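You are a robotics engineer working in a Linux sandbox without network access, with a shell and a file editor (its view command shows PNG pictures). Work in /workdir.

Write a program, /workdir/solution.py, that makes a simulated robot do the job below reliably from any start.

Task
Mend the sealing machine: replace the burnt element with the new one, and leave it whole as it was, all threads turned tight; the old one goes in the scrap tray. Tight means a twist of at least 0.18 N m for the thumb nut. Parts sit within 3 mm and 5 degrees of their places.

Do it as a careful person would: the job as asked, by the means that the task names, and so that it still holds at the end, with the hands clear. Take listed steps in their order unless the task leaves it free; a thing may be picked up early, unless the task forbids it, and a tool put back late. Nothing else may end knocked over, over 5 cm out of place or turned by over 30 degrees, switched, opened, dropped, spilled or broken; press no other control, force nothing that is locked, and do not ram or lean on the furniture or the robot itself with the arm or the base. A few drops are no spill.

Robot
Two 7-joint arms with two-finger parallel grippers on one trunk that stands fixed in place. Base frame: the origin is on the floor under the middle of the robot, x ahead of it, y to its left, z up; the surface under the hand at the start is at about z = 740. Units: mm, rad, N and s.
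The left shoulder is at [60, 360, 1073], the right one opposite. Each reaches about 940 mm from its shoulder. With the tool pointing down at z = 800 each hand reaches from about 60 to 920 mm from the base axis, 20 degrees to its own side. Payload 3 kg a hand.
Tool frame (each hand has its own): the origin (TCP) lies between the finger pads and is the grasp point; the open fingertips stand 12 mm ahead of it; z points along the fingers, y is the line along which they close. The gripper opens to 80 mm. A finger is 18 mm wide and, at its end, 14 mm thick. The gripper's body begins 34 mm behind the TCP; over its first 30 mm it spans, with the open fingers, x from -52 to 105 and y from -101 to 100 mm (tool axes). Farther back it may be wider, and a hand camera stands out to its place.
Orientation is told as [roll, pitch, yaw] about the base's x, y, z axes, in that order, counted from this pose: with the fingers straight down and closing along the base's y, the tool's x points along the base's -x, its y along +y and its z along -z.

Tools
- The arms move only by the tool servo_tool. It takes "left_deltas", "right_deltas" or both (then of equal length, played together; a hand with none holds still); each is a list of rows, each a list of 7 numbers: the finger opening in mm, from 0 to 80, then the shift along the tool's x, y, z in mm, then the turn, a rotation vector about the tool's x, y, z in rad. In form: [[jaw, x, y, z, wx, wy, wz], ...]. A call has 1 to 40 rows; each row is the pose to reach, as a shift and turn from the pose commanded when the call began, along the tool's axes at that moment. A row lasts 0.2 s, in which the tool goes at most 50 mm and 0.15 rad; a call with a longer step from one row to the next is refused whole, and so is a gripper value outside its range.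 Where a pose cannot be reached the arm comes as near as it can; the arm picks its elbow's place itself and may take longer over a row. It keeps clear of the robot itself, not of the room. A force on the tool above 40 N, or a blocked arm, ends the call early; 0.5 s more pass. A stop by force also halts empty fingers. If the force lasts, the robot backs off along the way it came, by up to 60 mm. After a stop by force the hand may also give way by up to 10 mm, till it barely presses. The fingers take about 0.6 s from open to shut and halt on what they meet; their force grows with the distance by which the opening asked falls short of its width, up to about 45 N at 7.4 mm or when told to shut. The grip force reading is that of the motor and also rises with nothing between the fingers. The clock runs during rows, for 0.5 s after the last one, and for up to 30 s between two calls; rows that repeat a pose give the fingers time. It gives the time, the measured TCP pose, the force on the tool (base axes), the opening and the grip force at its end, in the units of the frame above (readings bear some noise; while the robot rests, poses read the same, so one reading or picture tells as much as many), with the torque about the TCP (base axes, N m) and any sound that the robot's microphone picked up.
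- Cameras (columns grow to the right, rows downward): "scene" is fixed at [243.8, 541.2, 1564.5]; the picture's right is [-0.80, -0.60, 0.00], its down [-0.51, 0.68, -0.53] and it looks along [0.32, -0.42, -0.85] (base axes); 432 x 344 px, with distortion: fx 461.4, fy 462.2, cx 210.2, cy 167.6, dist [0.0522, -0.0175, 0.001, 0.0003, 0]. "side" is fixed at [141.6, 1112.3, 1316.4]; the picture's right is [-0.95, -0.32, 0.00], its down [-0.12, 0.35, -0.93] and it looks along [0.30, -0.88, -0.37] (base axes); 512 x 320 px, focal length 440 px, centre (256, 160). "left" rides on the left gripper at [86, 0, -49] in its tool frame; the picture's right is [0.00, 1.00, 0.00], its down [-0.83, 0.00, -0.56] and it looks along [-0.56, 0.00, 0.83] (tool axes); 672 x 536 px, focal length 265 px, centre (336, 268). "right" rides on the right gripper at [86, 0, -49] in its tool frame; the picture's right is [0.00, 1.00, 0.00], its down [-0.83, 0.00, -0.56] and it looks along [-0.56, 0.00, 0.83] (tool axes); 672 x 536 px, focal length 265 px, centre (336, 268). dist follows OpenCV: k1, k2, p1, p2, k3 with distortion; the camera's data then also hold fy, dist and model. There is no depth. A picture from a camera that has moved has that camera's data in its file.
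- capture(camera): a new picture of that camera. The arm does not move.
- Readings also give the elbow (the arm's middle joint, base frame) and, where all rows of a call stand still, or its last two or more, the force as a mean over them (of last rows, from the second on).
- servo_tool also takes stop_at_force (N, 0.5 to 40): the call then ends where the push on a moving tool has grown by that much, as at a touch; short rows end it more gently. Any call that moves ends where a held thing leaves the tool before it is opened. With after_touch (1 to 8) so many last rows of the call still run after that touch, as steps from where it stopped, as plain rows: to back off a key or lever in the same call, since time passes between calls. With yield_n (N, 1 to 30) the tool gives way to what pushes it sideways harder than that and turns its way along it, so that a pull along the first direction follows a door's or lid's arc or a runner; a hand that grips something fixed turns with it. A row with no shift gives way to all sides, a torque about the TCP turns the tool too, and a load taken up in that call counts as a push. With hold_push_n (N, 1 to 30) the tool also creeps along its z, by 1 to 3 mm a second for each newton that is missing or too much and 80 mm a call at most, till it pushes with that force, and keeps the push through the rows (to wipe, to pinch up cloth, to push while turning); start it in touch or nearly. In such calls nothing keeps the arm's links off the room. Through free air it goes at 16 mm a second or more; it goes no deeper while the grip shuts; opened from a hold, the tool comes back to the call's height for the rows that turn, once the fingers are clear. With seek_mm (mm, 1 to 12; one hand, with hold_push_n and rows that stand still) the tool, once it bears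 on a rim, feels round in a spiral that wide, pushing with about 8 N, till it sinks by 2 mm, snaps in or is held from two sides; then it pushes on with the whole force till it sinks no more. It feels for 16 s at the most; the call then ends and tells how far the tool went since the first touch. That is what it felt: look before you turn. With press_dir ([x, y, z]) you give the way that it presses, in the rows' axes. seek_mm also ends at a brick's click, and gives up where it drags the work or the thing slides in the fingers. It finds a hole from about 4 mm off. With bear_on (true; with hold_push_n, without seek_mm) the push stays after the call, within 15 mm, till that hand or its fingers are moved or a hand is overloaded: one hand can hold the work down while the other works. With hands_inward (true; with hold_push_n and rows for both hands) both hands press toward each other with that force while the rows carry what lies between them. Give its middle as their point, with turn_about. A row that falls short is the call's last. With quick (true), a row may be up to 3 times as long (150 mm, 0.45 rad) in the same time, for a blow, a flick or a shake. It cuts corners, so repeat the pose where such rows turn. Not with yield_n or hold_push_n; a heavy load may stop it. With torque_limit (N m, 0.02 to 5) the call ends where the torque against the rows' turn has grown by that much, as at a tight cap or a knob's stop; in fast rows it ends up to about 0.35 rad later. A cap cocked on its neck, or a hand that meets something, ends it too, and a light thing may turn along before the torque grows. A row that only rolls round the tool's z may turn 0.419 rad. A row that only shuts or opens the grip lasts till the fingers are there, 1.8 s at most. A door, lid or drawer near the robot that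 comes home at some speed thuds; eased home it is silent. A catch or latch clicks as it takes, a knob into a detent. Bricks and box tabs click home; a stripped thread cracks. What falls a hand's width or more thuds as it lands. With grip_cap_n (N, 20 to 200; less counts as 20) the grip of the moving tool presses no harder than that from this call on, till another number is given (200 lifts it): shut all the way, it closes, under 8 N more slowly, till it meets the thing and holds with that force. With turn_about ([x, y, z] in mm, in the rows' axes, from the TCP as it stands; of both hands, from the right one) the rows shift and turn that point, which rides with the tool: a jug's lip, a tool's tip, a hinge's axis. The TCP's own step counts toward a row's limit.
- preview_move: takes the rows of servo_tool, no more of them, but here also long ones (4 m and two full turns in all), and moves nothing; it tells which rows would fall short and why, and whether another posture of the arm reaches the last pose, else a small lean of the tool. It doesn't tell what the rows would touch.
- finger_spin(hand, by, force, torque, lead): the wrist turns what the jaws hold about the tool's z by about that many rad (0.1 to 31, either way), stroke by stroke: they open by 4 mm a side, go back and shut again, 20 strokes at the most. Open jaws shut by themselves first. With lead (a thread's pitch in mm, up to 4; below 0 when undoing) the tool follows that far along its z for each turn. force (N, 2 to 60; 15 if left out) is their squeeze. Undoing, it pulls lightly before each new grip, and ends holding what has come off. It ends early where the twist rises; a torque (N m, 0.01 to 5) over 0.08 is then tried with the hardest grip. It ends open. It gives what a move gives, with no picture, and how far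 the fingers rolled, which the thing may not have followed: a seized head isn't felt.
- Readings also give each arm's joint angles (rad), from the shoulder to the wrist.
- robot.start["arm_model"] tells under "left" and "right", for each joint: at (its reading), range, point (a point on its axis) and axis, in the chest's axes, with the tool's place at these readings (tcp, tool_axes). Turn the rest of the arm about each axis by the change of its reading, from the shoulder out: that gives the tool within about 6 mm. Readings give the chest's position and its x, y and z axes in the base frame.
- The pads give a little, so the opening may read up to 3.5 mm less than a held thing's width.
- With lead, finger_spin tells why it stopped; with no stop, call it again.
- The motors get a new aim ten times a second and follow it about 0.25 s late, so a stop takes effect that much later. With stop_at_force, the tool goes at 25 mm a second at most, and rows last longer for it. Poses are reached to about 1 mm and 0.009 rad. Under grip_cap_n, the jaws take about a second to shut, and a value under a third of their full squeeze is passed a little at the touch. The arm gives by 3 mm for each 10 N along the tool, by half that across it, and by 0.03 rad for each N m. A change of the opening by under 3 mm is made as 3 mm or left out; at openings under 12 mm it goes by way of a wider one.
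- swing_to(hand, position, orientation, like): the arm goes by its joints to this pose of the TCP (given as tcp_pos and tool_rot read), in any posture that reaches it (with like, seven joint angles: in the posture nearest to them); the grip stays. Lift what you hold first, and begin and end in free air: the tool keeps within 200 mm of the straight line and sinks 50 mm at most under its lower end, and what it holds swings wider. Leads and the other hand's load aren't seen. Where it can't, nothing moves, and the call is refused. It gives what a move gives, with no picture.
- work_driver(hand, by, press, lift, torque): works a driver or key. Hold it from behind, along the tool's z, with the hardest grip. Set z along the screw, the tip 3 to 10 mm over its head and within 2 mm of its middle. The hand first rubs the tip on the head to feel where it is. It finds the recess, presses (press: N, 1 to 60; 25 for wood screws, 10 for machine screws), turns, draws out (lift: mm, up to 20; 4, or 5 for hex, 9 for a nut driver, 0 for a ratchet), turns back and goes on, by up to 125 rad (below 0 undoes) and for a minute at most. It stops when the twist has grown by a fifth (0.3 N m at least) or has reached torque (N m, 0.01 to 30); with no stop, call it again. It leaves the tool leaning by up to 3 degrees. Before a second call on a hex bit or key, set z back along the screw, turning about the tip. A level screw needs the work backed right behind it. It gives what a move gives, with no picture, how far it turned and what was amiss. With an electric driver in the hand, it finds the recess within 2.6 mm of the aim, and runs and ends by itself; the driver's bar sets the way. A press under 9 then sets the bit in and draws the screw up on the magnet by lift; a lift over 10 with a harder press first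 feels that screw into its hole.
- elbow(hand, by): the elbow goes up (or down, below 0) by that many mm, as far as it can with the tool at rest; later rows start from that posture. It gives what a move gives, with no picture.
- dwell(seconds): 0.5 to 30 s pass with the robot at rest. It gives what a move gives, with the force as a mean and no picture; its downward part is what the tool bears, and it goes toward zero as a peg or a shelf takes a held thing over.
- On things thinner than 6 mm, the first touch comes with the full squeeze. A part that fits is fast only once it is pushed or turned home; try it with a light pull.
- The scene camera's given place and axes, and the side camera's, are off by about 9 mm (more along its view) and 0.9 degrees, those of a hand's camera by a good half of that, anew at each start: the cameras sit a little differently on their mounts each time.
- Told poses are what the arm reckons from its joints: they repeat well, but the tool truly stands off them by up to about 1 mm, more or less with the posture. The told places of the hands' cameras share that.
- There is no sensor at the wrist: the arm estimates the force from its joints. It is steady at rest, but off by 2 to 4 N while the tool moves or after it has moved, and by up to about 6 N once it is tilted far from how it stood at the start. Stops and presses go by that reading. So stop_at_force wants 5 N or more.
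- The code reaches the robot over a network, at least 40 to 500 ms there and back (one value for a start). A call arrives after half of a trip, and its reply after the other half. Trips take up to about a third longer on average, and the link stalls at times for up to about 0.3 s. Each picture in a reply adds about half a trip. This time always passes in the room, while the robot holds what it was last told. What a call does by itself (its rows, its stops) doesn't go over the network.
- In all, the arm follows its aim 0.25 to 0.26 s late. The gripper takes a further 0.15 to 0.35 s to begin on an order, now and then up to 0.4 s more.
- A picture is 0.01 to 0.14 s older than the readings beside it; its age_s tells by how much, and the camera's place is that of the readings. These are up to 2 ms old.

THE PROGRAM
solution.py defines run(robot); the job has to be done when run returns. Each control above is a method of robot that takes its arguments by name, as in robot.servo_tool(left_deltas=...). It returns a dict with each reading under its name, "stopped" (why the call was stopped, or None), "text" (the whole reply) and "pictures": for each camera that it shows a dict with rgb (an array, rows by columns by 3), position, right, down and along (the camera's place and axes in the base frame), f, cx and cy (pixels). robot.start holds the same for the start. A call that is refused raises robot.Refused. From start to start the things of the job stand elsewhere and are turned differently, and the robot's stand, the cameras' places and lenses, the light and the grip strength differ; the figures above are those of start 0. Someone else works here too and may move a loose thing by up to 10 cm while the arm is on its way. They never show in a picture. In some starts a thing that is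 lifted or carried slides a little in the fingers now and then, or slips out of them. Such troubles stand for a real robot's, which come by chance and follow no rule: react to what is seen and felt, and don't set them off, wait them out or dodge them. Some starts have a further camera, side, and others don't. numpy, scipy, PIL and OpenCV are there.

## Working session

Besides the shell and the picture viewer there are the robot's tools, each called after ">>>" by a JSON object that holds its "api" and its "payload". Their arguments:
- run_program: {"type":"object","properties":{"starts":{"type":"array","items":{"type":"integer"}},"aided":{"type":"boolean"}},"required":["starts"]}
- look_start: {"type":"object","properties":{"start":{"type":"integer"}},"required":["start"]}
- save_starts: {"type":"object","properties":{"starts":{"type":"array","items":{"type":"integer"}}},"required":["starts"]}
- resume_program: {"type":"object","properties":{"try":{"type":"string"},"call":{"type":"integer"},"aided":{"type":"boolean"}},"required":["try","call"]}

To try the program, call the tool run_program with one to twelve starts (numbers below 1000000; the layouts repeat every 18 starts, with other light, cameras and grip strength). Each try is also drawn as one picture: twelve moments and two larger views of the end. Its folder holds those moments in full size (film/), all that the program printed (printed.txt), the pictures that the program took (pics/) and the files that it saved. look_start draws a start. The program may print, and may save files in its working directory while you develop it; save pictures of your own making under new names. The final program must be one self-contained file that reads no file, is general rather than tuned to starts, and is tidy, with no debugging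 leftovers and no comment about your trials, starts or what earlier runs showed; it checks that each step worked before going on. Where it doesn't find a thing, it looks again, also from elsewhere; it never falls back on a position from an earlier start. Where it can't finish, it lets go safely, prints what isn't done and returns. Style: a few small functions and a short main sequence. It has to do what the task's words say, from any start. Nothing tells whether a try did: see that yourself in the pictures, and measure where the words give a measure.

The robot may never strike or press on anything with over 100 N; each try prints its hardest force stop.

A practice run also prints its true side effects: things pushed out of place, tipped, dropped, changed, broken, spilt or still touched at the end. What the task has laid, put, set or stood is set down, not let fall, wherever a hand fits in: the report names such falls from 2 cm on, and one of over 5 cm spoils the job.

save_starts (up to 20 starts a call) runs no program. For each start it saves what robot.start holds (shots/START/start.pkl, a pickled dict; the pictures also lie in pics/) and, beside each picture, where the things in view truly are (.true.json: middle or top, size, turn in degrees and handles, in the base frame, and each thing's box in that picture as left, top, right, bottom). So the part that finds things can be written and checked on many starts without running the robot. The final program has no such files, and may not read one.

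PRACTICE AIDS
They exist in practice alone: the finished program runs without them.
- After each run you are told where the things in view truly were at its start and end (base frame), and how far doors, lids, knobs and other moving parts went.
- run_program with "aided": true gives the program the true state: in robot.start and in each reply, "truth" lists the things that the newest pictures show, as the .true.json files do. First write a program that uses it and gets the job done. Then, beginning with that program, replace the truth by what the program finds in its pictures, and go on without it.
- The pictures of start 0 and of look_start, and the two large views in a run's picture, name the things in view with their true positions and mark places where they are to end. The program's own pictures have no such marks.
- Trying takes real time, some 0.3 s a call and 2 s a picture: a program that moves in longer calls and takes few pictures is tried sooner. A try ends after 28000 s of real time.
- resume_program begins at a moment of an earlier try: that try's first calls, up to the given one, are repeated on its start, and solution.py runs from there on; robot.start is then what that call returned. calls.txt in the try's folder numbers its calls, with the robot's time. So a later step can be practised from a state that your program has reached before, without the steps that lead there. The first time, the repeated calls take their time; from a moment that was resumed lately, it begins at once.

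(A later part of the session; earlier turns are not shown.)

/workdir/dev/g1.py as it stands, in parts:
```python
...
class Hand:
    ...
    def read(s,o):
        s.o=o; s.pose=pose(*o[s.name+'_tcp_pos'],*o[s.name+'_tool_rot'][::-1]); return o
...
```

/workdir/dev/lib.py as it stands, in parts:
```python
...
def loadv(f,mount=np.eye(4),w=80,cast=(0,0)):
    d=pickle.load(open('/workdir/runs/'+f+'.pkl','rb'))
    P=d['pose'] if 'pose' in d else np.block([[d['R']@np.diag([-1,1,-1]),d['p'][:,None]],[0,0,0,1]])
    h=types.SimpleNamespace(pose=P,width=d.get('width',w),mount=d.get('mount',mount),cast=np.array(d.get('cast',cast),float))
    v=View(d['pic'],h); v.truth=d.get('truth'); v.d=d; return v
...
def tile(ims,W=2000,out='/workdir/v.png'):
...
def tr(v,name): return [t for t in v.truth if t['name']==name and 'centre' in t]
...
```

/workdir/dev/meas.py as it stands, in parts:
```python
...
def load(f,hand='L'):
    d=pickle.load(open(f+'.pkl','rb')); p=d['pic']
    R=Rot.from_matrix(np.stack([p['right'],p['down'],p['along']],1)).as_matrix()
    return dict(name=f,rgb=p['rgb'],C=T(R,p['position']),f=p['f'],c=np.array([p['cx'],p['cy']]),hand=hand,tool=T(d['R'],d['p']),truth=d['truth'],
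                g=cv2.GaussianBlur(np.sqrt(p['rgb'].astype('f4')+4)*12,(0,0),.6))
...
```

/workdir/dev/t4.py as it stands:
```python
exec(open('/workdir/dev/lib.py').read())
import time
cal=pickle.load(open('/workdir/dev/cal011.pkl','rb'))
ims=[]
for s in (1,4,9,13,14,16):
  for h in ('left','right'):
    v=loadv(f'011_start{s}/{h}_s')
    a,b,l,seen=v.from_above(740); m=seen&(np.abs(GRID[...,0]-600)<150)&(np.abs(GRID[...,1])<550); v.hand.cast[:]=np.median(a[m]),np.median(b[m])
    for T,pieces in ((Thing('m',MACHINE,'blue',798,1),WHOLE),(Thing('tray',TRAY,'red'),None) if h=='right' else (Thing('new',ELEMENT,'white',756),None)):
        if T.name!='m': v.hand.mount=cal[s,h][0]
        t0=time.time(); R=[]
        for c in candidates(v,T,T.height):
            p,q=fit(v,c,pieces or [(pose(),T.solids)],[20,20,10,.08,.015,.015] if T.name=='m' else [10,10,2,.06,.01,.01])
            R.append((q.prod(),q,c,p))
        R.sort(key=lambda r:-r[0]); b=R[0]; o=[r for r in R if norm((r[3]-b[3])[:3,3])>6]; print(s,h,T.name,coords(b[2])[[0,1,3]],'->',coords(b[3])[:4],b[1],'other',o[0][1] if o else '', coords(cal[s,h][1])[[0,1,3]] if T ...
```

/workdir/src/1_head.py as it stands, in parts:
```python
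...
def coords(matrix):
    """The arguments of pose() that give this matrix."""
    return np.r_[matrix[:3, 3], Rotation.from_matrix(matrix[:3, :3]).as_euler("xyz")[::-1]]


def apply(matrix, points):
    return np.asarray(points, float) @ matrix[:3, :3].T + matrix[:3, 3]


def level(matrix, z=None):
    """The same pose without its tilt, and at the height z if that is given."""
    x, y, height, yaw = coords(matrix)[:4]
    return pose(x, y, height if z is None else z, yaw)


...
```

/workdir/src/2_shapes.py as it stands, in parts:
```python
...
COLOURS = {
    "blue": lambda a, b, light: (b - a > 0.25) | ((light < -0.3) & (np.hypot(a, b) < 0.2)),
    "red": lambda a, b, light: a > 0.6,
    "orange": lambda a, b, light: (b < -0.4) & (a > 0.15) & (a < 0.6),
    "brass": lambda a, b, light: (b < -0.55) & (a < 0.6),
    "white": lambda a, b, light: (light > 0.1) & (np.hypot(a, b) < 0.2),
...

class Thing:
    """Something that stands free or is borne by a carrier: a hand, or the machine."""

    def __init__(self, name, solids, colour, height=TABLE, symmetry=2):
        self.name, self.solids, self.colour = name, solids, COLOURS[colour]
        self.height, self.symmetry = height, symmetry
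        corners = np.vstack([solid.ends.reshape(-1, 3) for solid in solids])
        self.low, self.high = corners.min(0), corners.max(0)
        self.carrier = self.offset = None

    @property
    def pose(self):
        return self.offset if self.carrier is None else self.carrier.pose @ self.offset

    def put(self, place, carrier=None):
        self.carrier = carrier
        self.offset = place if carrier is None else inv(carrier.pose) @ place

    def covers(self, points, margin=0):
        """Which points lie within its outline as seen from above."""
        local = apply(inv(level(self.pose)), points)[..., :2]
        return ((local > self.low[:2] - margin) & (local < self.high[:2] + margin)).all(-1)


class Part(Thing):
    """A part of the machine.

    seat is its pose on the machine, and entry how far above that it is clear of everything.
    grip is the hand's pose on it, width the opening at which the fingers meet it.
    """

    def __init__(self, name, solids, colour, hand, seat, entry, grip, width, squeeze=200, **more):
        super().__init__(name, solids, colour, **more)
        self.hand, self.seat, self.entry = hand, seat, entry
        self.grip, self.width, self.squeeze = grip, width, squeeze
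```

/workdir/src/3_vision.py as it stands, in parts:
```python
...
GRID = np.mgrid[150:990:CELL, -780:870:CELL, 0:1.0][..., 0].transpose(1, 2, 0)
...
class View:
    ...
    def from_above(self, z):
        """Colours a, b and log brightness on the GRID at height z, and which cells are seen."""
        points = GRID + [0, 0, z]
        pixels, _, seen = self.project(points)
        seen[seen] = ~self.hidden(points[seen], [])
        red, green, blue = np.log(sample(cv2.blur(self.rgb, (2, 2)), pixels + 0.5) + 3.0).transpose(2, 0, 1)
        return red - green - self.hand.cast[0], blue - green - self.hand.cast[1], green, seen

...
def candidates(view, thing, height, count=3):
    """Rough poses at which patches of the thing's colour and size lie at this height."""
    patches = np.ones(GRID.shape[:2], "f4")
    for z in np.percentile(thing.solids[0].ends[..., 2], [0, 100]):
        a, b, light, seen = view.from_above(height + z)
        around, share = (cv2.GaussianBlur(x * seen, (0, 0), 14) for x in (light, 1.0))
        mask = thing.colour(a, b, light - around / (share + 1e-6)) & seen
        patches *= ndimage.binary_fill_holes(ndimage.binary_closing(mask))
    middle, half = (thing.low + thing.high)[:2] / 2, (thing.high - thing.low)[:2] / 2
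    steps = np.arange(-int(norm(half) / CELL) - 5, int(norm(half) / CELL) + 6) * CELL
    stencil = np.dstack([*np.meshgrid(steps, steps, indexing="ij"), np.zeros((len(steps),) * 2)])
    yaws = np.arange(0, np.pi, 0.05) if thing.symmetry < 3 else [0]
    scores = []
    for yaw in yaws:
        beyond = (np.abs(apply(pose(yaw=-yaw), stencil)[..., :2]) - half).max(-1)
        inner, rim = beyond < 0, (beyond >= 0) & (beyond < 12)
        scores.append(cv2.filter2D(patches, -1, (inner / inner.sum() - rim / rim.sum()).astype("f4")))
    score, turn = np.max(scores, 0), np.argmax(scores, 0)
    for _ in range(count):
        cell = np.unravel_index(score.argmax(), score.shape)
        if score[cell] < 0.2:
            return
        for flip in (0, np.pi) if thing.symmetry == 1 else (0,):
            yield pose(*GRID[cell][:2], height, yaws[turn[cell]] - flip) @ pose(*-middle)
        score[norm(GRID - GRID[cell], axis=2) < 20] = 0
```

View /workdir/v.png

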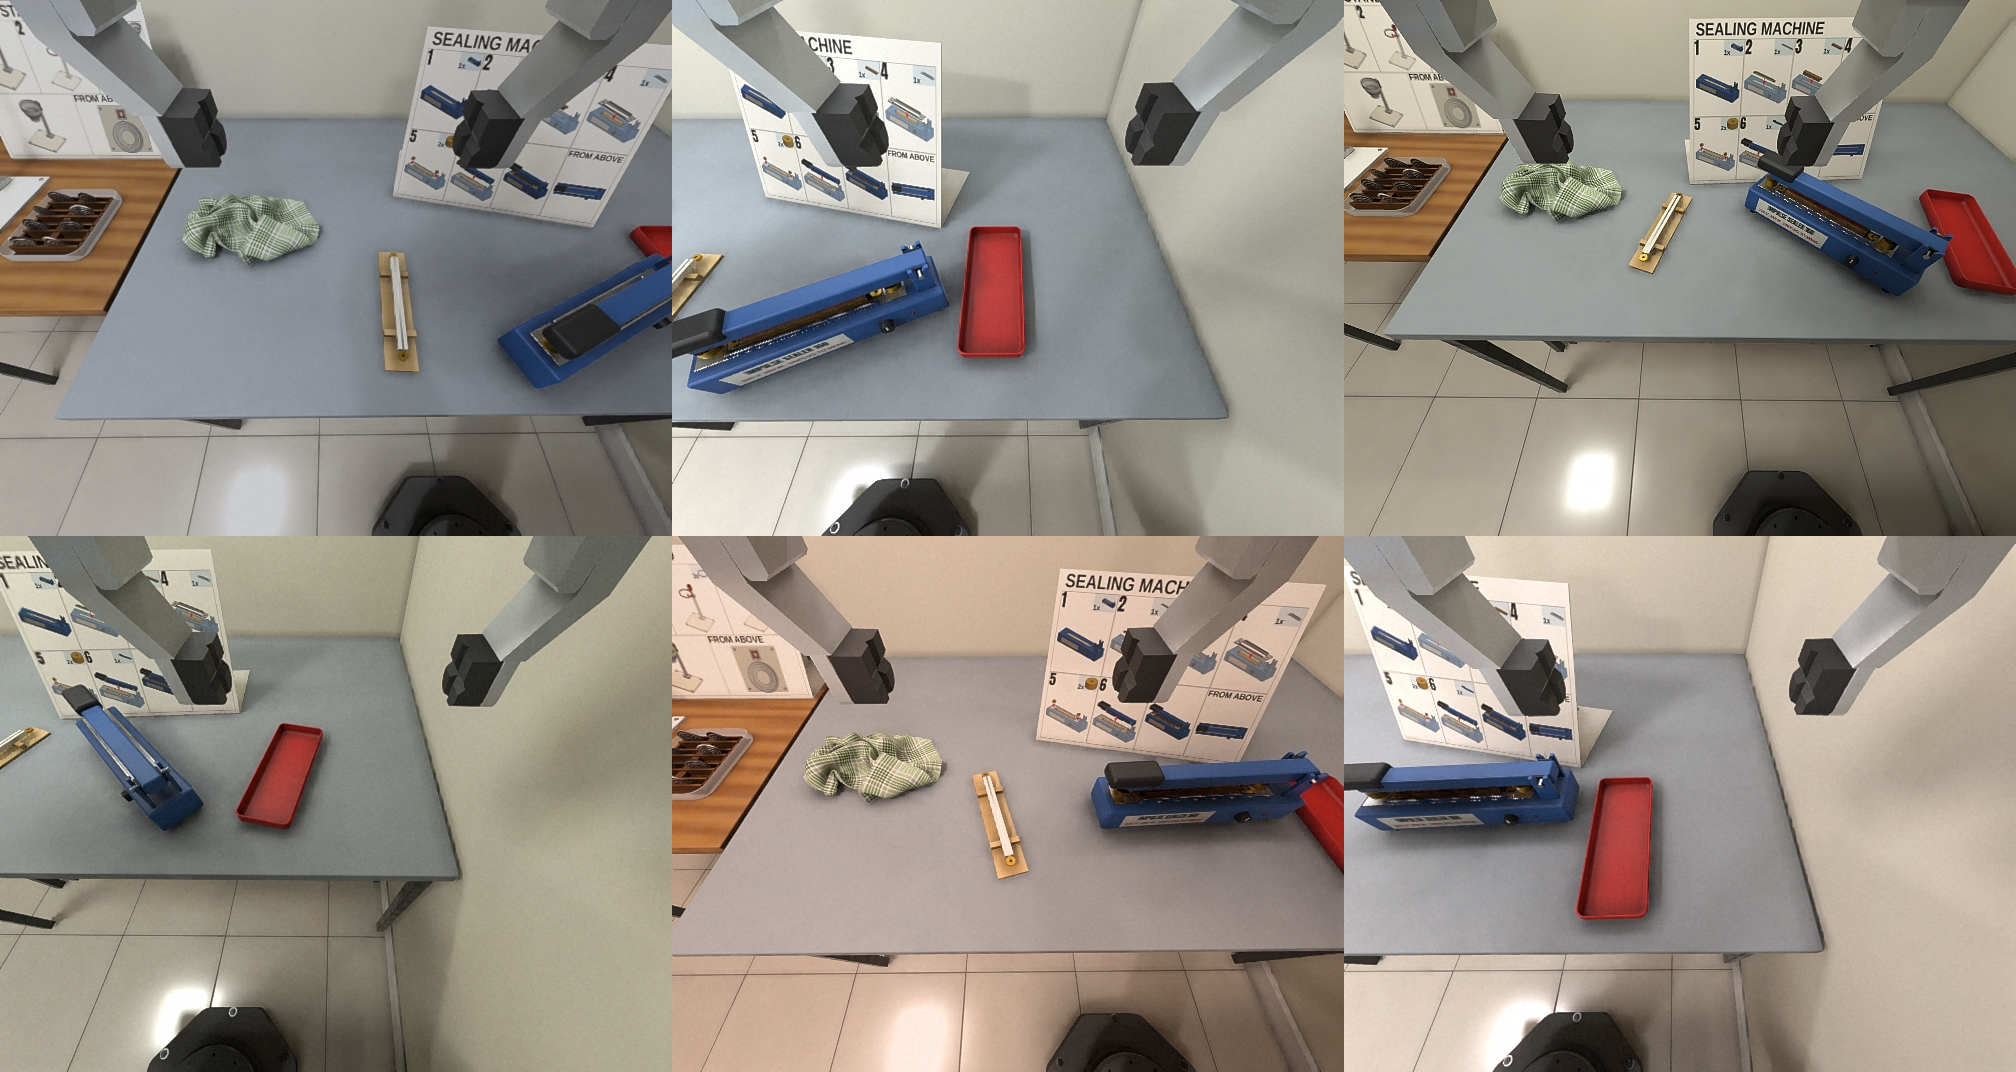

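```bash
cd /workdir; ls shots | head -30 | tr '\n' ' '; python3 - <<'E'
exec(open('/workdir/dev/lib.py').read())
import json
for f in sorted(glob.glob('shots/0/pics/*scene*.true.json')+glob.glob('shots/0/*scene*.true.json')):
    d=json.load(open(f)); 
    for t in (d if isinstance(d,list) else d['things']): print({k:t[k] for k in t if k not in('box',)})
cal=pickle.load(open('/workdir/dev/cal011.pkl','rb'))
ims=[]
for s in (1,4,9,13,14,16):
    v=loadv(f'011_start{s}/left_s'); v.hand.mount=cal[s,'left'][0]
    a,b,l,seen=v.from_above(740); m=seen&(np.abs(GRID[...,0]-600)<150)&(np.abs(GRID[...,1])<550); v.hand.cast[:]=np.median(a[m]),np.median(b[m])
    t=tr(v,'new element')[0]; P=pose(*t['centre'][:2],756,np.radians(t['yaw']))
    a,b,l,seen=v.from_above(765); loc=apply(inv(P),GRID)
    ar,sh=(cv2.GaussianBlur(x * seen, (0, 0), 14) for x in (l, 1.0)); l=l-ar/(sh+1e-6)
    for nm,m in (('el',(abs(loc[...,0])<80)&(abs(loc[...,1])<4)),('rest',(abs(loc[...,0])<80)&(abs(abs(loc[...,1])-17)<3))):
        print(s,nm,np.percentile(a[m],[10,50,90]),np.percentile(b[m],[10,50,90]),np.percentile(l[m],[10,50,90]))
E
```

```text
0 1 10 11 12 13 14 15 16 17 2 3 4 5 6 7 8 9 {'name': 'sealing machine', 'centre': [559.0, 18.0, 795.0], 'size': [330.0, 92.0, 111.0], 'yaw': -116.0, 'tilt': 0, 'foot_top_z': [740.0, 851.0]}
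{'name': 'new element', 'centre': [471.0, 330.0, 760.0], 'size': [199.0, 15.0, 9.0], 'yaw': -15.0, 'tilt': 0, 'foot_top_z': [756.0, 765.0]}
{'name': 'tape cover', 'centre': [574.0, 33.0, 804.0], 'size': [160.0, 38.0, 13.0], 'yaw': -116.0, 'tilt': 0, 'foot_top_z': [798.0, 811.0]}
{'name': 'clamp frame', 'centre': [574.0, 33.0, 805.0], 'size': [266.0, 48.0, 10.0], 'yaw': -116.0, 'tilt': 0, 'foot_top_z': [800.0, 810.0]}
{'name': 'press arm', 'centre': [568.0, 22.0, 834.0], 'size': [330.0, 60.0, 46.0], 'yaw': -116.0, 'tilt': 0, 'foot_top_z': [811.0, 857.0]}
{'name': 'thumb nut', 'centre': [626.0, 138.0, 809.0], 'size': [26.0, 26.0, 12.0], 'yaw': -116.0, 'tilt': 0, 'foot_top_z': [803.0, 815.0]}
{'name': 'thumb nut', 'centre': [522.0, -71.0, 809.0], 'size': [26.0, 26.0, 12.0], 'yaw': -116.0, 'tilt': 0, 'foot_top_z': [803.0, 815.0]}
{'name': 'burnt element', 'centre': [574.0, 33.0, 802.0], 'size': [199.0, 15.0, 9.0], 'yaw': -116.0, 'tilt': 0, 'foot_top_z': [798.0, 807.0]}
{'name': 'scrap tray', 'top': [545.0, -248.0, 744.0], 'size': [90.0, 240.0], 'yaw': 90.0}
{'name': 'spares rest', 'centre': [471.0, 330.0, 748.0], 'size': [50.0, 220.0, 16.0], 'yaw': -105.0, 'tilt': 0, 'foot_top_z': [740.0, 756.0]}
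{'name': 'scrap tray', 'centre': [545.0, -248.0, 752.0], 'size': [100.0, 250.0, 25.0], 'yaw': -90.0, 'tilt': 0, 'foot_top_z': [740.0, 765.0]}
{'name': 'leaflet', 'centre': [834.0, 22.0, 873.0], 'size': [420.0, 193.0, 265.0], 'yaw': -89.0, 'tilt': 0, 'foot_top_z': [740.0, 1005.0]}
1 el [0.04 0.05 0.07] [-0.1  -0.07 -0.05] [0.24 0.37 0.42]
1 rest [0.17 0.2  0.23] [-0.42 -0.35 -0.28] [-0.23 -0.05  0.08]
4 el [0.04 0.05 0.06] [-0.12 -0.09 -0.07] [0.03 0.37 0.46]
4 rest [0.03 0.18 0.23] [-0.4  -0.31 -0.04] [-0.54 -0.05  0.05]
9 el [-0.01 -0.01  0.02] [-0.05 -0.01  0.02] [0.09 0.25 0.28]
9 rest [0.17 0.19 0.22] [-0.38 -0.34 -0.3 ] [-0.21 -0.02  0.07]
13 el [0.04 0.05 0.06] [-0.1  -0.08 -0.06] [0.22 0.4  0.46]
13 rest [0.13 0.19 0.23] [-0.42 -0.35 -0.22] [-0.27 -0.05  0.06]
14 el [-0.    0.01  0.02] [-0.06 -0.04 -0.03] [0.18 0.35 0.38]
14 rest [0.16 0.19 0.22] [-0.4  -0.35 -0.29] [-0.21 -0.04  0.09]
16 el [0.06 0.07 0.07] [-0.11 -0.1  -0.08] [0.19 0.32 0.4 ]
16 rest [0.16 0.2  0.23] [-0.4  -0.35 -0.24] [-0.34 -0.02  0.04]
```

```bash
cd /workdir; cat > dev/t5.py <<'E'
exec(open('/workdir/dev/lib.py').read())
cal=pickle.load(open('/workdir/dev/cal011.pkl','rb'))
ims=[]
for s in (1,4,9,13,14,16):
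    v=loadv(f'011_start{s}/left_s'); v.hand.mount=cal[s,'left'][0]
    a,b,l,seen=v.from_above(740); m=seen&(np.abs(GRID[...,0]-600)<150)&(np.abs(GRID[...,1])<550); v.hand.cast[:]=np.median(a[m]),np.median(b[m])
    t=tr(v,'new element')[0]; P=pose(*t['centre'][:2],756,np.radians(t['yaw']))
    T=Thing('new',ELEMENT,'white',756)
    print(s,coords(P)[:4], 'true fit', fit(v,P,[(pose(),T.solids)],[2,2,2,.01,.01,.01])[1])
    for c in candidates(v,T,756,6):
        p,q=fit(v,c,[(pose(),T.solids)],[10,10,2,.06,.01,.01]); print('   ',coords(c)[[0,1,3]],coords(p)[:4],q)
    if s in (1,4):
        a,b,l,seen=v.from_above(765); ar,sh=(cv2.GaussianBlur(x * seen, (0, 0), 14) for x in (l, 1.0))
        ims.append((np.dstack([T.colour(a,b,l-ar/(sh+1e-6))&seen]*3)*255).astype('u1')[::-1,::-1])
tile(ims)
E
python3 dev/t5.py
```

```text
1 [507.   235.   756.    -0.05] true fit [0.76 0.7  0.78]
    [492.  234.    3.1] [492.08 234.15 756.02   3.08] [0.63 0.34 0.68]
    [528.  231.    3.1] [523.71 232.27 755.93   3.09] [0.66 0.34 0.77]
    [ 924.   -429.      2.35] [ 923.29 -429.25  755.97    2.36] [0.42 0.01 0.59]
    [471.  234.    3.1] [477.13 235.04 756.08   3.08] [0.59 0.35 0.61]
    [ 852.   -357.      2.35] [ 851.57 -358.9   756.1     2.37] [0.41 0.09 0.53]
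    [ 909.   -414.      2.35] [ 908.48 -414.42  756.      2.36] [0.4  0.01 0.59]
4 [670.   373.   756.    -0.37] true fit [0.71 0.89 0.68]
    [444.   405.     1.55] [440.3  404.82 755.94   1.55] [0.23 0.04 0.28]
    [444.   381.     1.55] [441.77 381.92 755.96   1.57] [0.27 0.05 0.32]
    [444.   426.     1.55] [438.97 425.26 755.91   1.57] [0.26 0.05 0.31]
    [447.  345.    1.6] [441.86 345.73 755.93   1.57] [0.27 0.07 0.31]
    [444.   447.     1.55] [441.71 451.73 756.     1.57] [0.27 0.05 0.32]
    [444.   324.     1.55] [441.16 325.04 755.96   1.59] [0.25 0.06 0.29]
9 [391.  347.  756.   -0.3] true fit [0.85 0.59 0.91]
    [390.   348.     2.85] [391.97 346.32 756.11   2.84] [0.89 0.75 0.94]
    [411.   342.     2.85] [405.64 341.99 756.02   2.84] [0.75 0.28 0.87]
    [369.   354.     2.85] [368.23 353.68 756.06   2.84] [0.68 0.45 0.7 ]
    [438.   333.     2.85] [436.1  332.46 756.04   2.84] [0.6  0.05 0.76]
    [348.   360.     2.85] [346.2  360.54 756.03   2.84] [0.49 0.   0.51]
    [ 789.  -255.     2.5] [ 787.9  -255.93  756.      2.48] [0.22 0.02 0.3 ]
13 [555.   320.   756.     0.19] true fit [0.87 0.68 0.9 ]
    [540.  318.    0.2] [538.83 317.59 755.98   0.19] [0.73 0.45 0.77]
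    [561.  321.    0.2] [554.43 320.59 755.85   0.19] [0.9  0.8  0.91]
    [585.  327.    0.2] [584.6  326.57 755.98   0.2 ] [0.66 0.   0.81]
    [516.  312.    0.2] [522.55 314.29 756.09   0.19] [0.63 0.25 0.66]
    [ 714.  -147.     2.1] [ 711.48 -148.7   755.98    2.12] [0.3  0.03 0.37]
    [ 822.   -147.      2.55] [ 821.35 -147.8   756.      2.53] [0.47 0.1  0.64]
14 [552.   357.   756.     0.26] true fit [0.92 0.82 0.94]
    [540.    48.     1.65] [540.52  48.41 756.02   1.63] [0.5  0.07 0.57]
    [543.   354.     0.25] [552.35 356.02 756.18   0.26] [0.92 0.82 0.94]
    [567.   360.     0.25] [569.   360.32 756.03   0.26] [0.75 0.3  0.88]
    [537.    75.     1.65] [538.6   80.17 755.98   1.64] [0.44 0.05 0.53]
    [522.   348.     0.25] [521.9  348.11 755.98   0.25] [0.68 0.34 0.71]
    [537.    96.     1.65] [537.6   94.25 756.07   1.64] [0.46 0.25 0.49]
16 [648.   341.   756.    -0.31] true fit [0.8  0.73 0.8 ]
    [651.  342.    2.8] [649.11 342.72 755.93   2.82] [0.75 0.66 0.77]
    [672.   336.     2.85] [670.95 335.68 755.96   2.83] [0.52 0.03 0.64]
    [444.   576.     1.55] [441.53 576.27 755.97   1.57] [0.28 0.05 0.33]
    [630.   348.     2.85] [631.6  348.52 756.04   2.83] [0.63 0.44 0.65]
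    [444.    63.     1.55] [441.78  61.94 756.02   1.57] [0.29 0.06 0.34]
    [444.  108.    1.6] [439.04 107.28 755.96   1.58] [0.28 0.07 0.33]
```

View /workdir/v.png

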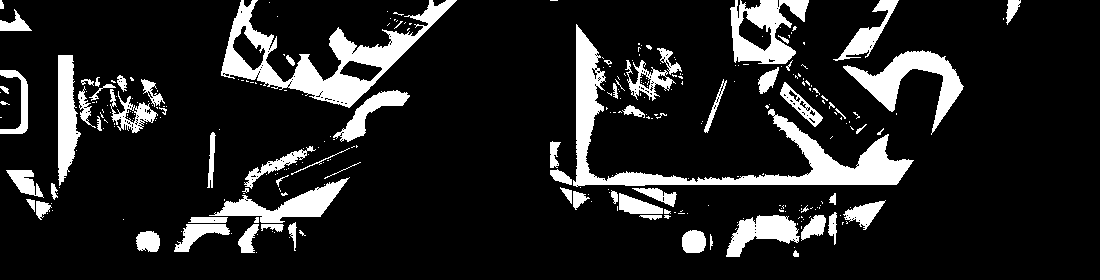

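```bash
cd /workdir; python3 - <<'E'
s=open('src/3_vision.py').read()
s=s.replace('''        around, share = (cv2.GaussianBlur(x * seen, (0, 0), 14) for x in (light, 1.0))
        mask = thing.colour(a, b, light - around / (share + 1e-6)) & seen
''','''        around = cv2.medianBlur((light * 40).astype("u1"), 35) / 40
        mask = thing.colour(a, b, light - around) & seen
''')
s=s.replace("score[norm(GRID - GRID[cell], axis=2) < 20] = 0","score[norm(GRID - GRID[cell], axis=2) < 30] = 0")
open('src/3_vision.py','w').write(s)
s=open('dev/t5.py').read().replace("[10,10,2,.06,.01,.01]","[20,12,2,.06,.01,.01]").replace("756,6","756,3").replace("ar,sh=(cv2.GaussianBlur(x * seen, (0, 0), 14) for x in (l, 1.0))","ar,sh=cv2.medianBlur((l*40).astype('u1'),35)/40,1")
open('dev/t5.py','w').write(s)
E
python3 dev/t5.py
cat > dev/t6.py <<'E'
exec(open('/workdir/dev/lib.py').read())
cal=pickle.load(open('/workdir/dev/cal011.pkl','rb'))
ims=[]
for s in (1,4,9,13,14,16):
  for h in ('left','right'):
    v=loadv(f'011_start{s}/{h}_s'); v.hand.mount=cal[s,h][0]
    a,b,l,seen=v.from_above(740); m=seen&(np.abs(GRID[...,0]-600)<150)&(np.abs(GRID[...,1])<550); v.hand.cast[:]=np.median(a[m]),np.median(b[m])
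    a,b,l,seen=v.from_above(740)
    c=np.hypot(*(cv2.blur(x,(3,3)) for x in (a,b))); g=ndimage.gaussian_gradient_magnitude(l,1)
    im=np.dstack([np.clip(c/.16,0,1),np.clip(g/.08,0,1),((c>.08)|(g>.04))*1.])*255*seen[...,None]
    ims.append(im.astype('u1')[::-1,::-1])
tile(ims,W=2300)
E
python3 dev/t6.py
```

```text
1 [507.   235.   756.    -0.05] true fit [0.76 0.7  0.78]
    [492.  234.    3.1] [507.73 233.29 756.1    3.08] [0.78 0.67 0.83]
    [528.  231.    3.1] [507.8  233.21 755.94   3.08] [0.79 0.68 0.83]
    [858.  177.    2.9] [855.07 178.63 755.95   2.91] [0.62 0.34 0.68]
4 [670.   373.   756.    -0.37] true fit [0.71 0.89 0.68]
    [444.  -21.    1.6] [442.38 -24.77 756.01   1.57] [0.26 0.03 0.3 ]
    [444.   -51.     1.55] [442.38 -53.98 756.01   1.57] [0.28 0.05 0.33]
    [225.   258.     1.55] [228.86 214.85 756.06   1.59] [0.12 0.16 0.11]
9 [391.  347.  756.   -0.3] true fit [0.85 0.6  0.91]
    [390.   348.     2.85] [392.08 346.28 756.09   2.84] [0.88 0.7  0.94]
    [420.   339.     2.85] [392.13 346.27 755.98   2.84] [0.89 0.7  0.94]
    [360.   357.     2.85] [391.39 346.5  756.17   2.84] [0.9  0.81 0.93]
13 [555.   320.   756.     0.19] true fit [0.87 0.67 0.91]
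    [540.  318.    0.2] [554.03 320.59 756.05   0.2 ] [0.87 0.77 0.89]
    [570.  324.    0.2] [554.25 320.56 755.91   0.19] [0.9  0.8  0.91]
    [930. 333.   0.] [928.41 332.43 755.98  -0.03] [0.66 0.14 0.81]
14 [552.   357.   756.     0.26] true fit [0.91 0.82 0.94]
    [540.    48.     1.65] [540.02  56.62 755.99   1.63] [0.5  0.19 0.55]
    [543.   354.     0.25] [552.85 356.11 755.99   0.26] [0.93 0.84 0.94]
    [537.    78.     1.65] [537.74  93.78 755.98   1.63] [0.47 0.25 0.51]
16 [648.   341.   756.    -0.31] true fit [0.79 0.71 0.8 ]
    [651.  342.    2.8] [649.2  342.68 755.99   2.82] [0.74 0.63 0.76]
    [987. 363.   0.] [985.64 363.44 755.98   0.02] [0.55 0.02 0.66]
    [957. 363.   0.] [953.74 362.37 755.95   0.02] [0.41 0.   0.54]
```

View /workdir/v.png

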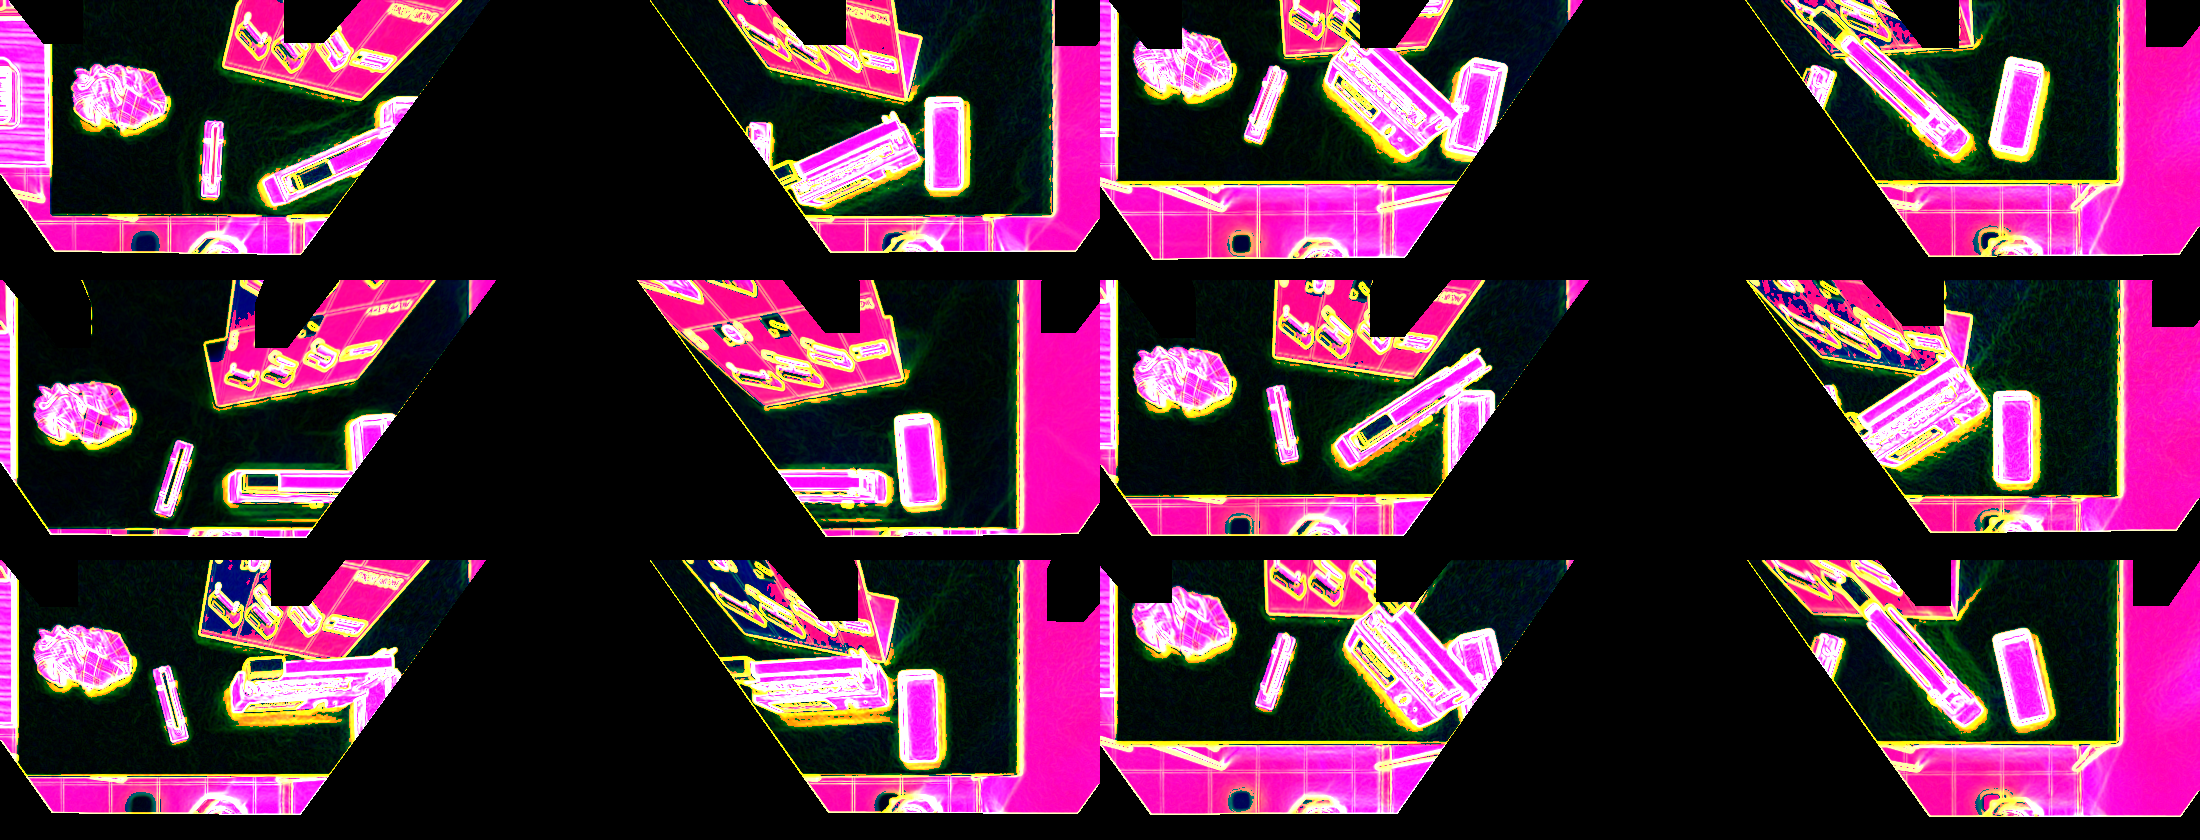

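```bash
cd /workdir; python3 - <<'E'
s=open('src/3_vision.py').read()
s=s.replace('''    for z in np.percentile(thing.solids[0].ends[..., 2], [0, 100]):
''','''    bottom, top = np.percentile(thing.solids[0].ends[..., 2], [0, 100])
    for z in (bottom, top) if top - bottom > 20 else (top,):
''')
s=s.replace('''        around = cv2.medianBlur((light * 40).astype("u1"), 35) / 40
        mask = thing.colour(a, b, light - around) & seen
''','''        contrast = ndimage.white_tophat(light, 17) - ndimage.black_tophat(light, 17)
        mask = thing.colour(a, b, contrast) & seen
''')
open('src/3_vision.py','w').write(s)
E
python3 dev/t5.py; sed -i 's/\[10,10,2,.06,.01,.01\]/[20,12,2,.06,.01,.01]/' dev/t4.py; python3 dev/t4.py | grep -v new
```

```text
1 [507.   235.   756.    -0.05] true fit [0.76 0.7  0.78]
    [498.  234.    3.1] [507.64 233.26 756.04   3.08] [0.78 0.66 0.83]
    [528.  234.    3.1] [508.   233.24 755.99   3.08] [0.78 0.68 0.82]
    [852.  180.    2.9] [854.73 178.74 756.03   2.91] [0.62 0.34 0.69]
4 [670.   373.   756.    -0.37] true fit [0.71 0.89 0.68]
    [654.  378.    2.8] [670.88 372.18 756.12   2.78] [0.71 0.78 0.69]
    [687.  366.    2.8] [671.36 372.1  755.89   2.78] [0.73 0.88 0.7 ]
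    [621.  390.    2.8] [647.32 380.9  756.24   2.79] [0.49 0.1  0.57]
9 [391.  347.  756.   -0.3] true fit [0.85 0.6  0.91]
    [408.   342.     2.85] [392.15 346.26 756.02   2.84] [0.89 0.68 0.94]
    [378.   351.     2.85] [391.61 346.43 756.16   2.84] [0.9  0.85 0.93]
    [234.   420.     1.55] [237.7  444.75 756.1    1.57] [0.33 0.19 0.36]
13 [555.   320.   756.     0.19] true fit [0.87 0.67 0.91]
    [540.  318.    0.2] [554.03 320.59 756.05   0.2 ] [0.87 0.77 0.89]
    [570.  324.    0.2] [554.25 320.56 755.91   0.19] [0.9  0.8  0.91]
    [324.   666.     1.55] [320.26 638.15 755.87   1.57] [0.54 0.06 0.67]
14 [552.   357.   756.     0.26] true fit [0.91 0.82 0.94]
    [543.   354.     0.25] [552.85 356.11 756.     0.26] [0.93 0.84 0.94]
    [327.   657.     1.55] [324.18 627.3  755.79   1.57] [0.57 0.12 0.67]
    [324.   615.     1.55] [321.84 611.7  756.01   1.57] [0.57 0.24 0.66]
16 [648.   341.   756.    -0.31] true fit [0.79 0.71 0.8 ]
    [666.   336.     2.85] [649.14 342.77 755.9    2.83] [0.76 0.67 0.77]
    [630.  348.    2.8] [648.64 342.8  756.15   2.82] [0.73 0.61 0.75]
    [696.   327.     2.85] [704.21 324.81 756.08   2.83] [0.47 0.15 0.57]
1 left m [459.94 -53.91  -1.14] -> [463.04 -62.64 798.9   -1.15] [0.83 0.56 0.9 ] other [0.74 0.37 0.83] [464.13 -59.98  -1.15]
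1 right m [444.94 -59.91  -1.14] -> [455.56 -59.62 805.71  -1.15] [0.72 0.83 0.71] other [0.47 0.26 0.49] [463.36 -60.2   -1.15]
1 right tray [ 513. -318.    0.] -> [ 542.7  -318.44  740.26   -0.  ] [0.67 0.84 0.57] other  
4 left m [668.62 112.35  -2.39] -> [672.87  65.26 799.07  -2.34] [0.7  0.8  0.68] other [0.48 0.28 0.52] [666.81  64.26  -2.32]
4 right m [667.94  59.06  -2.34] -> [673.55  63.02 804.76  -2.33] [0.67 0.4  0.72] other [0.55 0.23 0.63] [667.93  65.26  -2.32]
4 right tray [ 645.   -237.      2.95] -> [ 650.96 -237.54  739.65    2.94] [0.86 0.83 0.87] other  
9 left m [362.62  55.8   -1.54] -> [363.74  43.11 786.48  -1.57] [0.78 0.7  0.79] other [0.72 0.3  0.77] [360.32  40.52  -1.58]
9 right m [366.61  22.79  -1.59] -> [367.22  41.44 793.74  -1.59] [0.78 0.47 0.8 ] other [0.67 0.22 0.73] [360.57  40.68  -1.57]
9 right tray [ 468.  -237.     0.1] -> [ 438.69 -239.9   739.79    0.08] [0.79 0.53 0.89] other  
13 left m [529.33  31.68  -0.99] -> [534.16  27.64 791.16  -0.99] [0.75 0.74 0.73] other [0.65 0.42 0.67] [536.06  26.12  -0.99]
13 right m [520.33 -19.32  -0.99] -> [545.66   0.42 804.51  -1.01] [0.47 0.17 0.52] other [0.36 0.29 0.36] [535.74  24.76  -0.99]
13 right tray [ 504. -228.    0.] -> [ 502.78 -229.2   740.42    0.  ] [0.81 0.87 0.8 ] other [0.55 0.52 0.56] 
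14 left m [548.62  31.8   -1.54] -> [572.    34.49 800.99  -1.51] [0.66 0.78 0.65] other [0.43 0.28 0.45] [573.17  32.93  -1.51]
14 right m [551.62  34.8   -1.54] -> [567.87  34.93 803.03  -1.51] [0.65 0.66 0.66] other [0.49 0.33 0.5 ] [574.    33.57  -1.51]
14 right tray [ 507.   -243.      0.05] -> [ 505.69 -244.28  740.46    0.03] [0.82 0.84 0.82] other [0.6  0.64 0.57] 
16 left m [626.62  19.35  -2.39] -> [642.66   7.4  808.7   -2.41] [0.56 0.61 0.54] other [0.45 0.22 0.52] [645.37  12.76  -2.41]
16 right m [623.62  -1.65  -2.39] -> [645.47  16.69 802.89  -2.41] [0.63 0.49 0.63] other [0.66 0.42 0.68] [644.82  12.7   -2.41]
16 right tray [ 642.   -246.      0.25] -> [ 619.86 -251.08  739.24    0.23] [0.71 0.88 0.65] other  
```

```bash
cd /workdir; python3 - <<'E'
s=open('src/2_shapes.py').read()
s=s.replace('''    "blue": lambda a, b, light: (b - a > 0.25) | ((light < -0.3) & (np.hypot(a, b) < 0.2)),
''','''    "blue": lambda a, b, light: b - a > 0.25,
    "blue and black": lambda a, b, light: (b - a > 0.25) | (light < -0.6),
''')
i=s.index('class Thing:')
s=s[:i]+'''class Thing:
    """Something that stands free or is borne by a carrier: a hand, or the machine."""

    def __init__(self, name, solids, colour, height=TABLE, symmetry=2):
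        self.name, self.solids, self.colour = name, solids, COLOURS[colour]
        self.height, self.symmetry = height, symmetry
        corners = np.vstack([solid.ends.reshape(-1, 3) for solid in solids])
        self.low, self.high = corners.min(0), corners.max(0)
        self.carrier = self.offset = None

    @property
    def pose(self):
        return self.offset if self.carrier is None else self.carrier.pose @ self.offset

    def put(self, place, carrier=None):
        self.carrier = carrier
        self.offset = place if carrier is None else inv(carrier.pose) @ place

    def turns(self):
        """The turns after which it looks the same."""
        return np.array([pose(yaw=2 * np.pi * k / self.symmetry) for k in range(self.symmetry)])

    def apart(self, one, other):
        """How far its ends lie apart in two poses."""
        if self.symmetry > 2:
            return norm((one - other)[:3, 3])
        return norm(apply(one - other, [[self.low[0], 0, 0], [self.high[0], 0, 0]]), axis=1).max()

    def covers(self, points, margin=0):
        """Which points lie within its outline as seen from above."""
        local = apply(inv(level(self.pose)), points)[..., :2]
        return ((local > self.low[:2] - margin) & (local < self.high[:2] + margin)).all(-1)


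class Part(Thing):
    """A part of the machine.

    seat is its pose on the machine, and entry how far above that it is clear of everything.
    grip is the hand's pose on it, width the opening at which the fingers meet it.
    """

    def __init__(self, name, solids, colour, hand, seat, entry, grip, width, squeeze=200, **more):
        super().__init__(name, solids, colour, **more)
        self.hand, self.seat, self.entry = hand, seat, entry
        self.grip, self.width, self.squeeze = grip, width, squeeze
'''
open('src/2_shapes.py','w').write(s)
E
python3 dev/t4.py | grep ' m '
python3 - <<'E'
import json,glob,numpy as np
for s in range(18):
    D={}
    for f in glob.glob(f'/workdir/shots/{s}/pics/*.true.json')+glob.glob(f'/workdir/shots/{s}/*.true.json'):
        d=json.load(open(f))
        for t in (d if isinstance(d,list) else d['things']):
            if 'centre' in t: D[t['name']]=t
    print(s,*[(k[:7],D[k]['centre'][:2],D[k]['yaw']) for k in ('sealing machine','scrap tray','new element','leaflet') if k in D])
E
```

```text
1 left m [447.94 -26.91  -1.14] -> [461.06 -57.46 802.75  -1.15] [0.81 0.69 0.83] other [0.83 0.53 0.9 ] [464.13 -59.98  -1.15]
1 right m [492.94 -74.91  -1.14] -> [455.68 -59.54 805.51  -1.15] [0.72 0.81 0.71] other [0.38 0.24 0.39] [463.36 -60.2   -1.15]
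4 left m [670.94  65.06  -2.34] -> [673.16  64.82 798.69  -2.34] [0.7  0.78 0.68] other [0.48 0.28 0.51] [666.81  64.26  -2.32]
4 right m [676.94  65.06  -2.34] -> [674.2   63.75 804.22  -2.33] [0.67 0.41 0.72] other [0.54 0.32 0.61] [667.93  65.26  -2.32]
9 left m [362.62  70.8   -1.54] -> [363.68  43.06 786.26  -1.57] [0.77 0.65 0.79] other [0.67 0.21 0.71] [360.32  40.52  -1.58]
9 right m [366.61 -16.21  -1.59] -> [366.16  -6.27 794.07  -1.59] [0.62 0.14 0.65] other [0.58 0.12 0.62] [360.57  40.68  -1.57]
13 left m [532.33  31.68  -0.99] -> [534.16  27.64 791.12  -0.99] [0.75 0.75 0.73] other [0.64 0.38 0.67] [536.06  26.12  -0.99]
13 right m [536.18  26.19  -1.04] -> [530.77  23.73 804.75  -1.01] [0.62 0.64 0.61] other [0.43 0.22 0.46] [535.74  24.76  -0.99]
14 left m [615.38 -91.8    1.6 ] -> [ 593.34 -100.74  791.15    1.65] [0.29 0.18 0.3 ] other [0.28 0.17 0.29] [573.17  32.93  -1.51]
14 right m [607.63  70.75  -1.49] -> [590.83  82.77 804.01  -1.49] [0.38 0.15 0.4 ] other [0.29 0.25 0.31] [574.    33.57  -1.51]
16 left m [674.62 -58.65  -2.39] -> [693.56 -65.43 797.62  -2.42] [0.34 0.11 0.38] other [0.22 0.16 0.23] [645.37  12.76  -2.41]
16 right m [623.62  -1.65  -2.39] -> [645.55  16.79 802.82  -2.41] [0.63 0.5  0.63] other [0.55 0.27 0.58] [644.82  12.7   -2.41]
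0 ('sealing', [559.0, 18.0], -116.0) ('scrap t', [545.0, -248.0], -90.0) ('new ele', [471.0, 330.0], -15.0) ('leaflet', [834.0, 22.0], -89.0)
1 ('sealing', [467.0, -80.0], -66.0) ('scrap t', [544.0, -316.0], -90.0) ('new ele', [507.0, 235.0], -3.0) ('leaflet', [824.0, -21.0], -103.0)
2 ('sealing', [572.0, 37.0], -122.0) ('scrap t', [656.0, -251.0], -93.0) ('new ele', [579.0, 363.0], 27.0)
3 ('sealing', [601.0, 2.0], -99.0) ('scrap t', [542.0, -248.0], -92.0) ('new ele', [547.0, 340.0], 4.0) ('leaflet', [823.0, 44.0], -84.0)
4 ('sealing', [648.0, 54.0], -133.0) ('scrap t', [650.0, -236.0], -102.0) ('new ele', [670.0, 373.0], -21.0)
5 ('sealing', [416.0, 94.0], -98.0) ('scrap t', [450.0, -226.0], -113.0) ('new ele', [379.0, 352.0], -20.0) ('leaflet', [723.0, 24.0], -85.0)
6 ('sealing', [585.0, -12.0], -109.0) ('scrap t', [552.0, -324.0], -76.0) ('new ele', [599.0, 244.0], -8.0) ('leaflet', [845.0, -84.0], -85.0)
7 ('sealing', [548.0, 14.0], -115.0) ('scrap t', [512.0, -224.0], -91.0) ('new ele', [541.0, 327.0], -4.0) ('leaflet', [806.0, 80.0], -88.0)
8 ('sealing', [471.0, 30.0], -122.0) ('scrap t', [511.0, -275.0], -120.0) ('new ele', [564.0, 287.0], 7.0) ('leaflet', [825.0, 89.0], -91.0)
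9 ('sealing', [354.0, 21.0], -90.0) ('scrap t', [440.0, -238.0], -85.0) ('new ele', [391.0, 347.0], -17.0) ('leaflet', [738.0, 32.0], -79.0)
10 ('sealing', [664.0, 33.0], -102.0) ('scrap t', [583.0, -291.0], -73.0) ('new ele', [522.0, 291.0], -25.0) ('leaflet', [874.0, 84.0], -88.0)
11 ('sealing', [478.0, 46.0], -101.0) ('scrap t', [515.0, -300.0], -108.0) ('new ele', [500.0, 321.0], 10.0) ('leaflet', [834.0, -22.0], -90.0)
12 ('sealing', [574.0, 4.0], -113.0) ('scrap t', [595.0, -250.0], -91.0) ('new ele', [599.0, 348.0], 14.0)
13 ('sealing', [542.0, 6.0], -57.0) ('scrap t', [507.0, -225.0], -90.0) ('new ele', [555.0, 320.0], 11.0) ('leaflet', [815.0, 124.0], -99.0)
14 ('sealing', [568.0, 13.0], -87.0) ('scrap t', [506.0, -242.0], -89.0) ('new ele', [552.0, 357.0], 15.0) ('leaflet', [810.0, 47.0], -102.0)
15 ('sealing', [635.0, 7.0], -142.0) ('scrap t', [638.0, -247.0], -110.0) ('new ele', [608.0, 375.0], 16.0)
16 ('sealing', [626.0, 4.0], -138.0) ('scrap t', [620.0, -250.0], -77.0) ('new ele', [648.0, 341.0], -18.0)
17 ('sealing', [469.0, -8.0], -101.0) ('scrap t', [548.0, -251.0], -90.0) ('new ele', [479.0, 366.0], -13.0) ('leaflet', [810.0, 45.0], -74.0)
```

```bash
cd /workdir; cat > dev/t7.py <<'E'
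exec(open('/workdir/dev/lib.py').read())
ims=[]
for s in (1,9,14,16):
  for h in ('left','right'):
    v=loadv(f'011_start{s}/{h}_s')
    a,b,l,seen=v.from_above(740); m=seen&(np.abs(GRID[...,0]-600)<150)&(np.abs(GRID[...,1])<550); v.hand.cast[:]=np.median(a[m]),np.median(b[m])
    M=[]
    for z in (749.4,798):
        a,b,l,seen=v.from_above(z); M.append(np.clip((b-a)/.5,0,1)*seen)
    ims.append((np.dstack([M[0]>.5,M[1]>.5,M[1]])*255).astype('u1')[30:230,170:370][::-1,::-1].repeat(2,0).repeat(2,1))
tile(ims,W=1600)
E
python3 dev/t7.py
```

```text
(no output)
```

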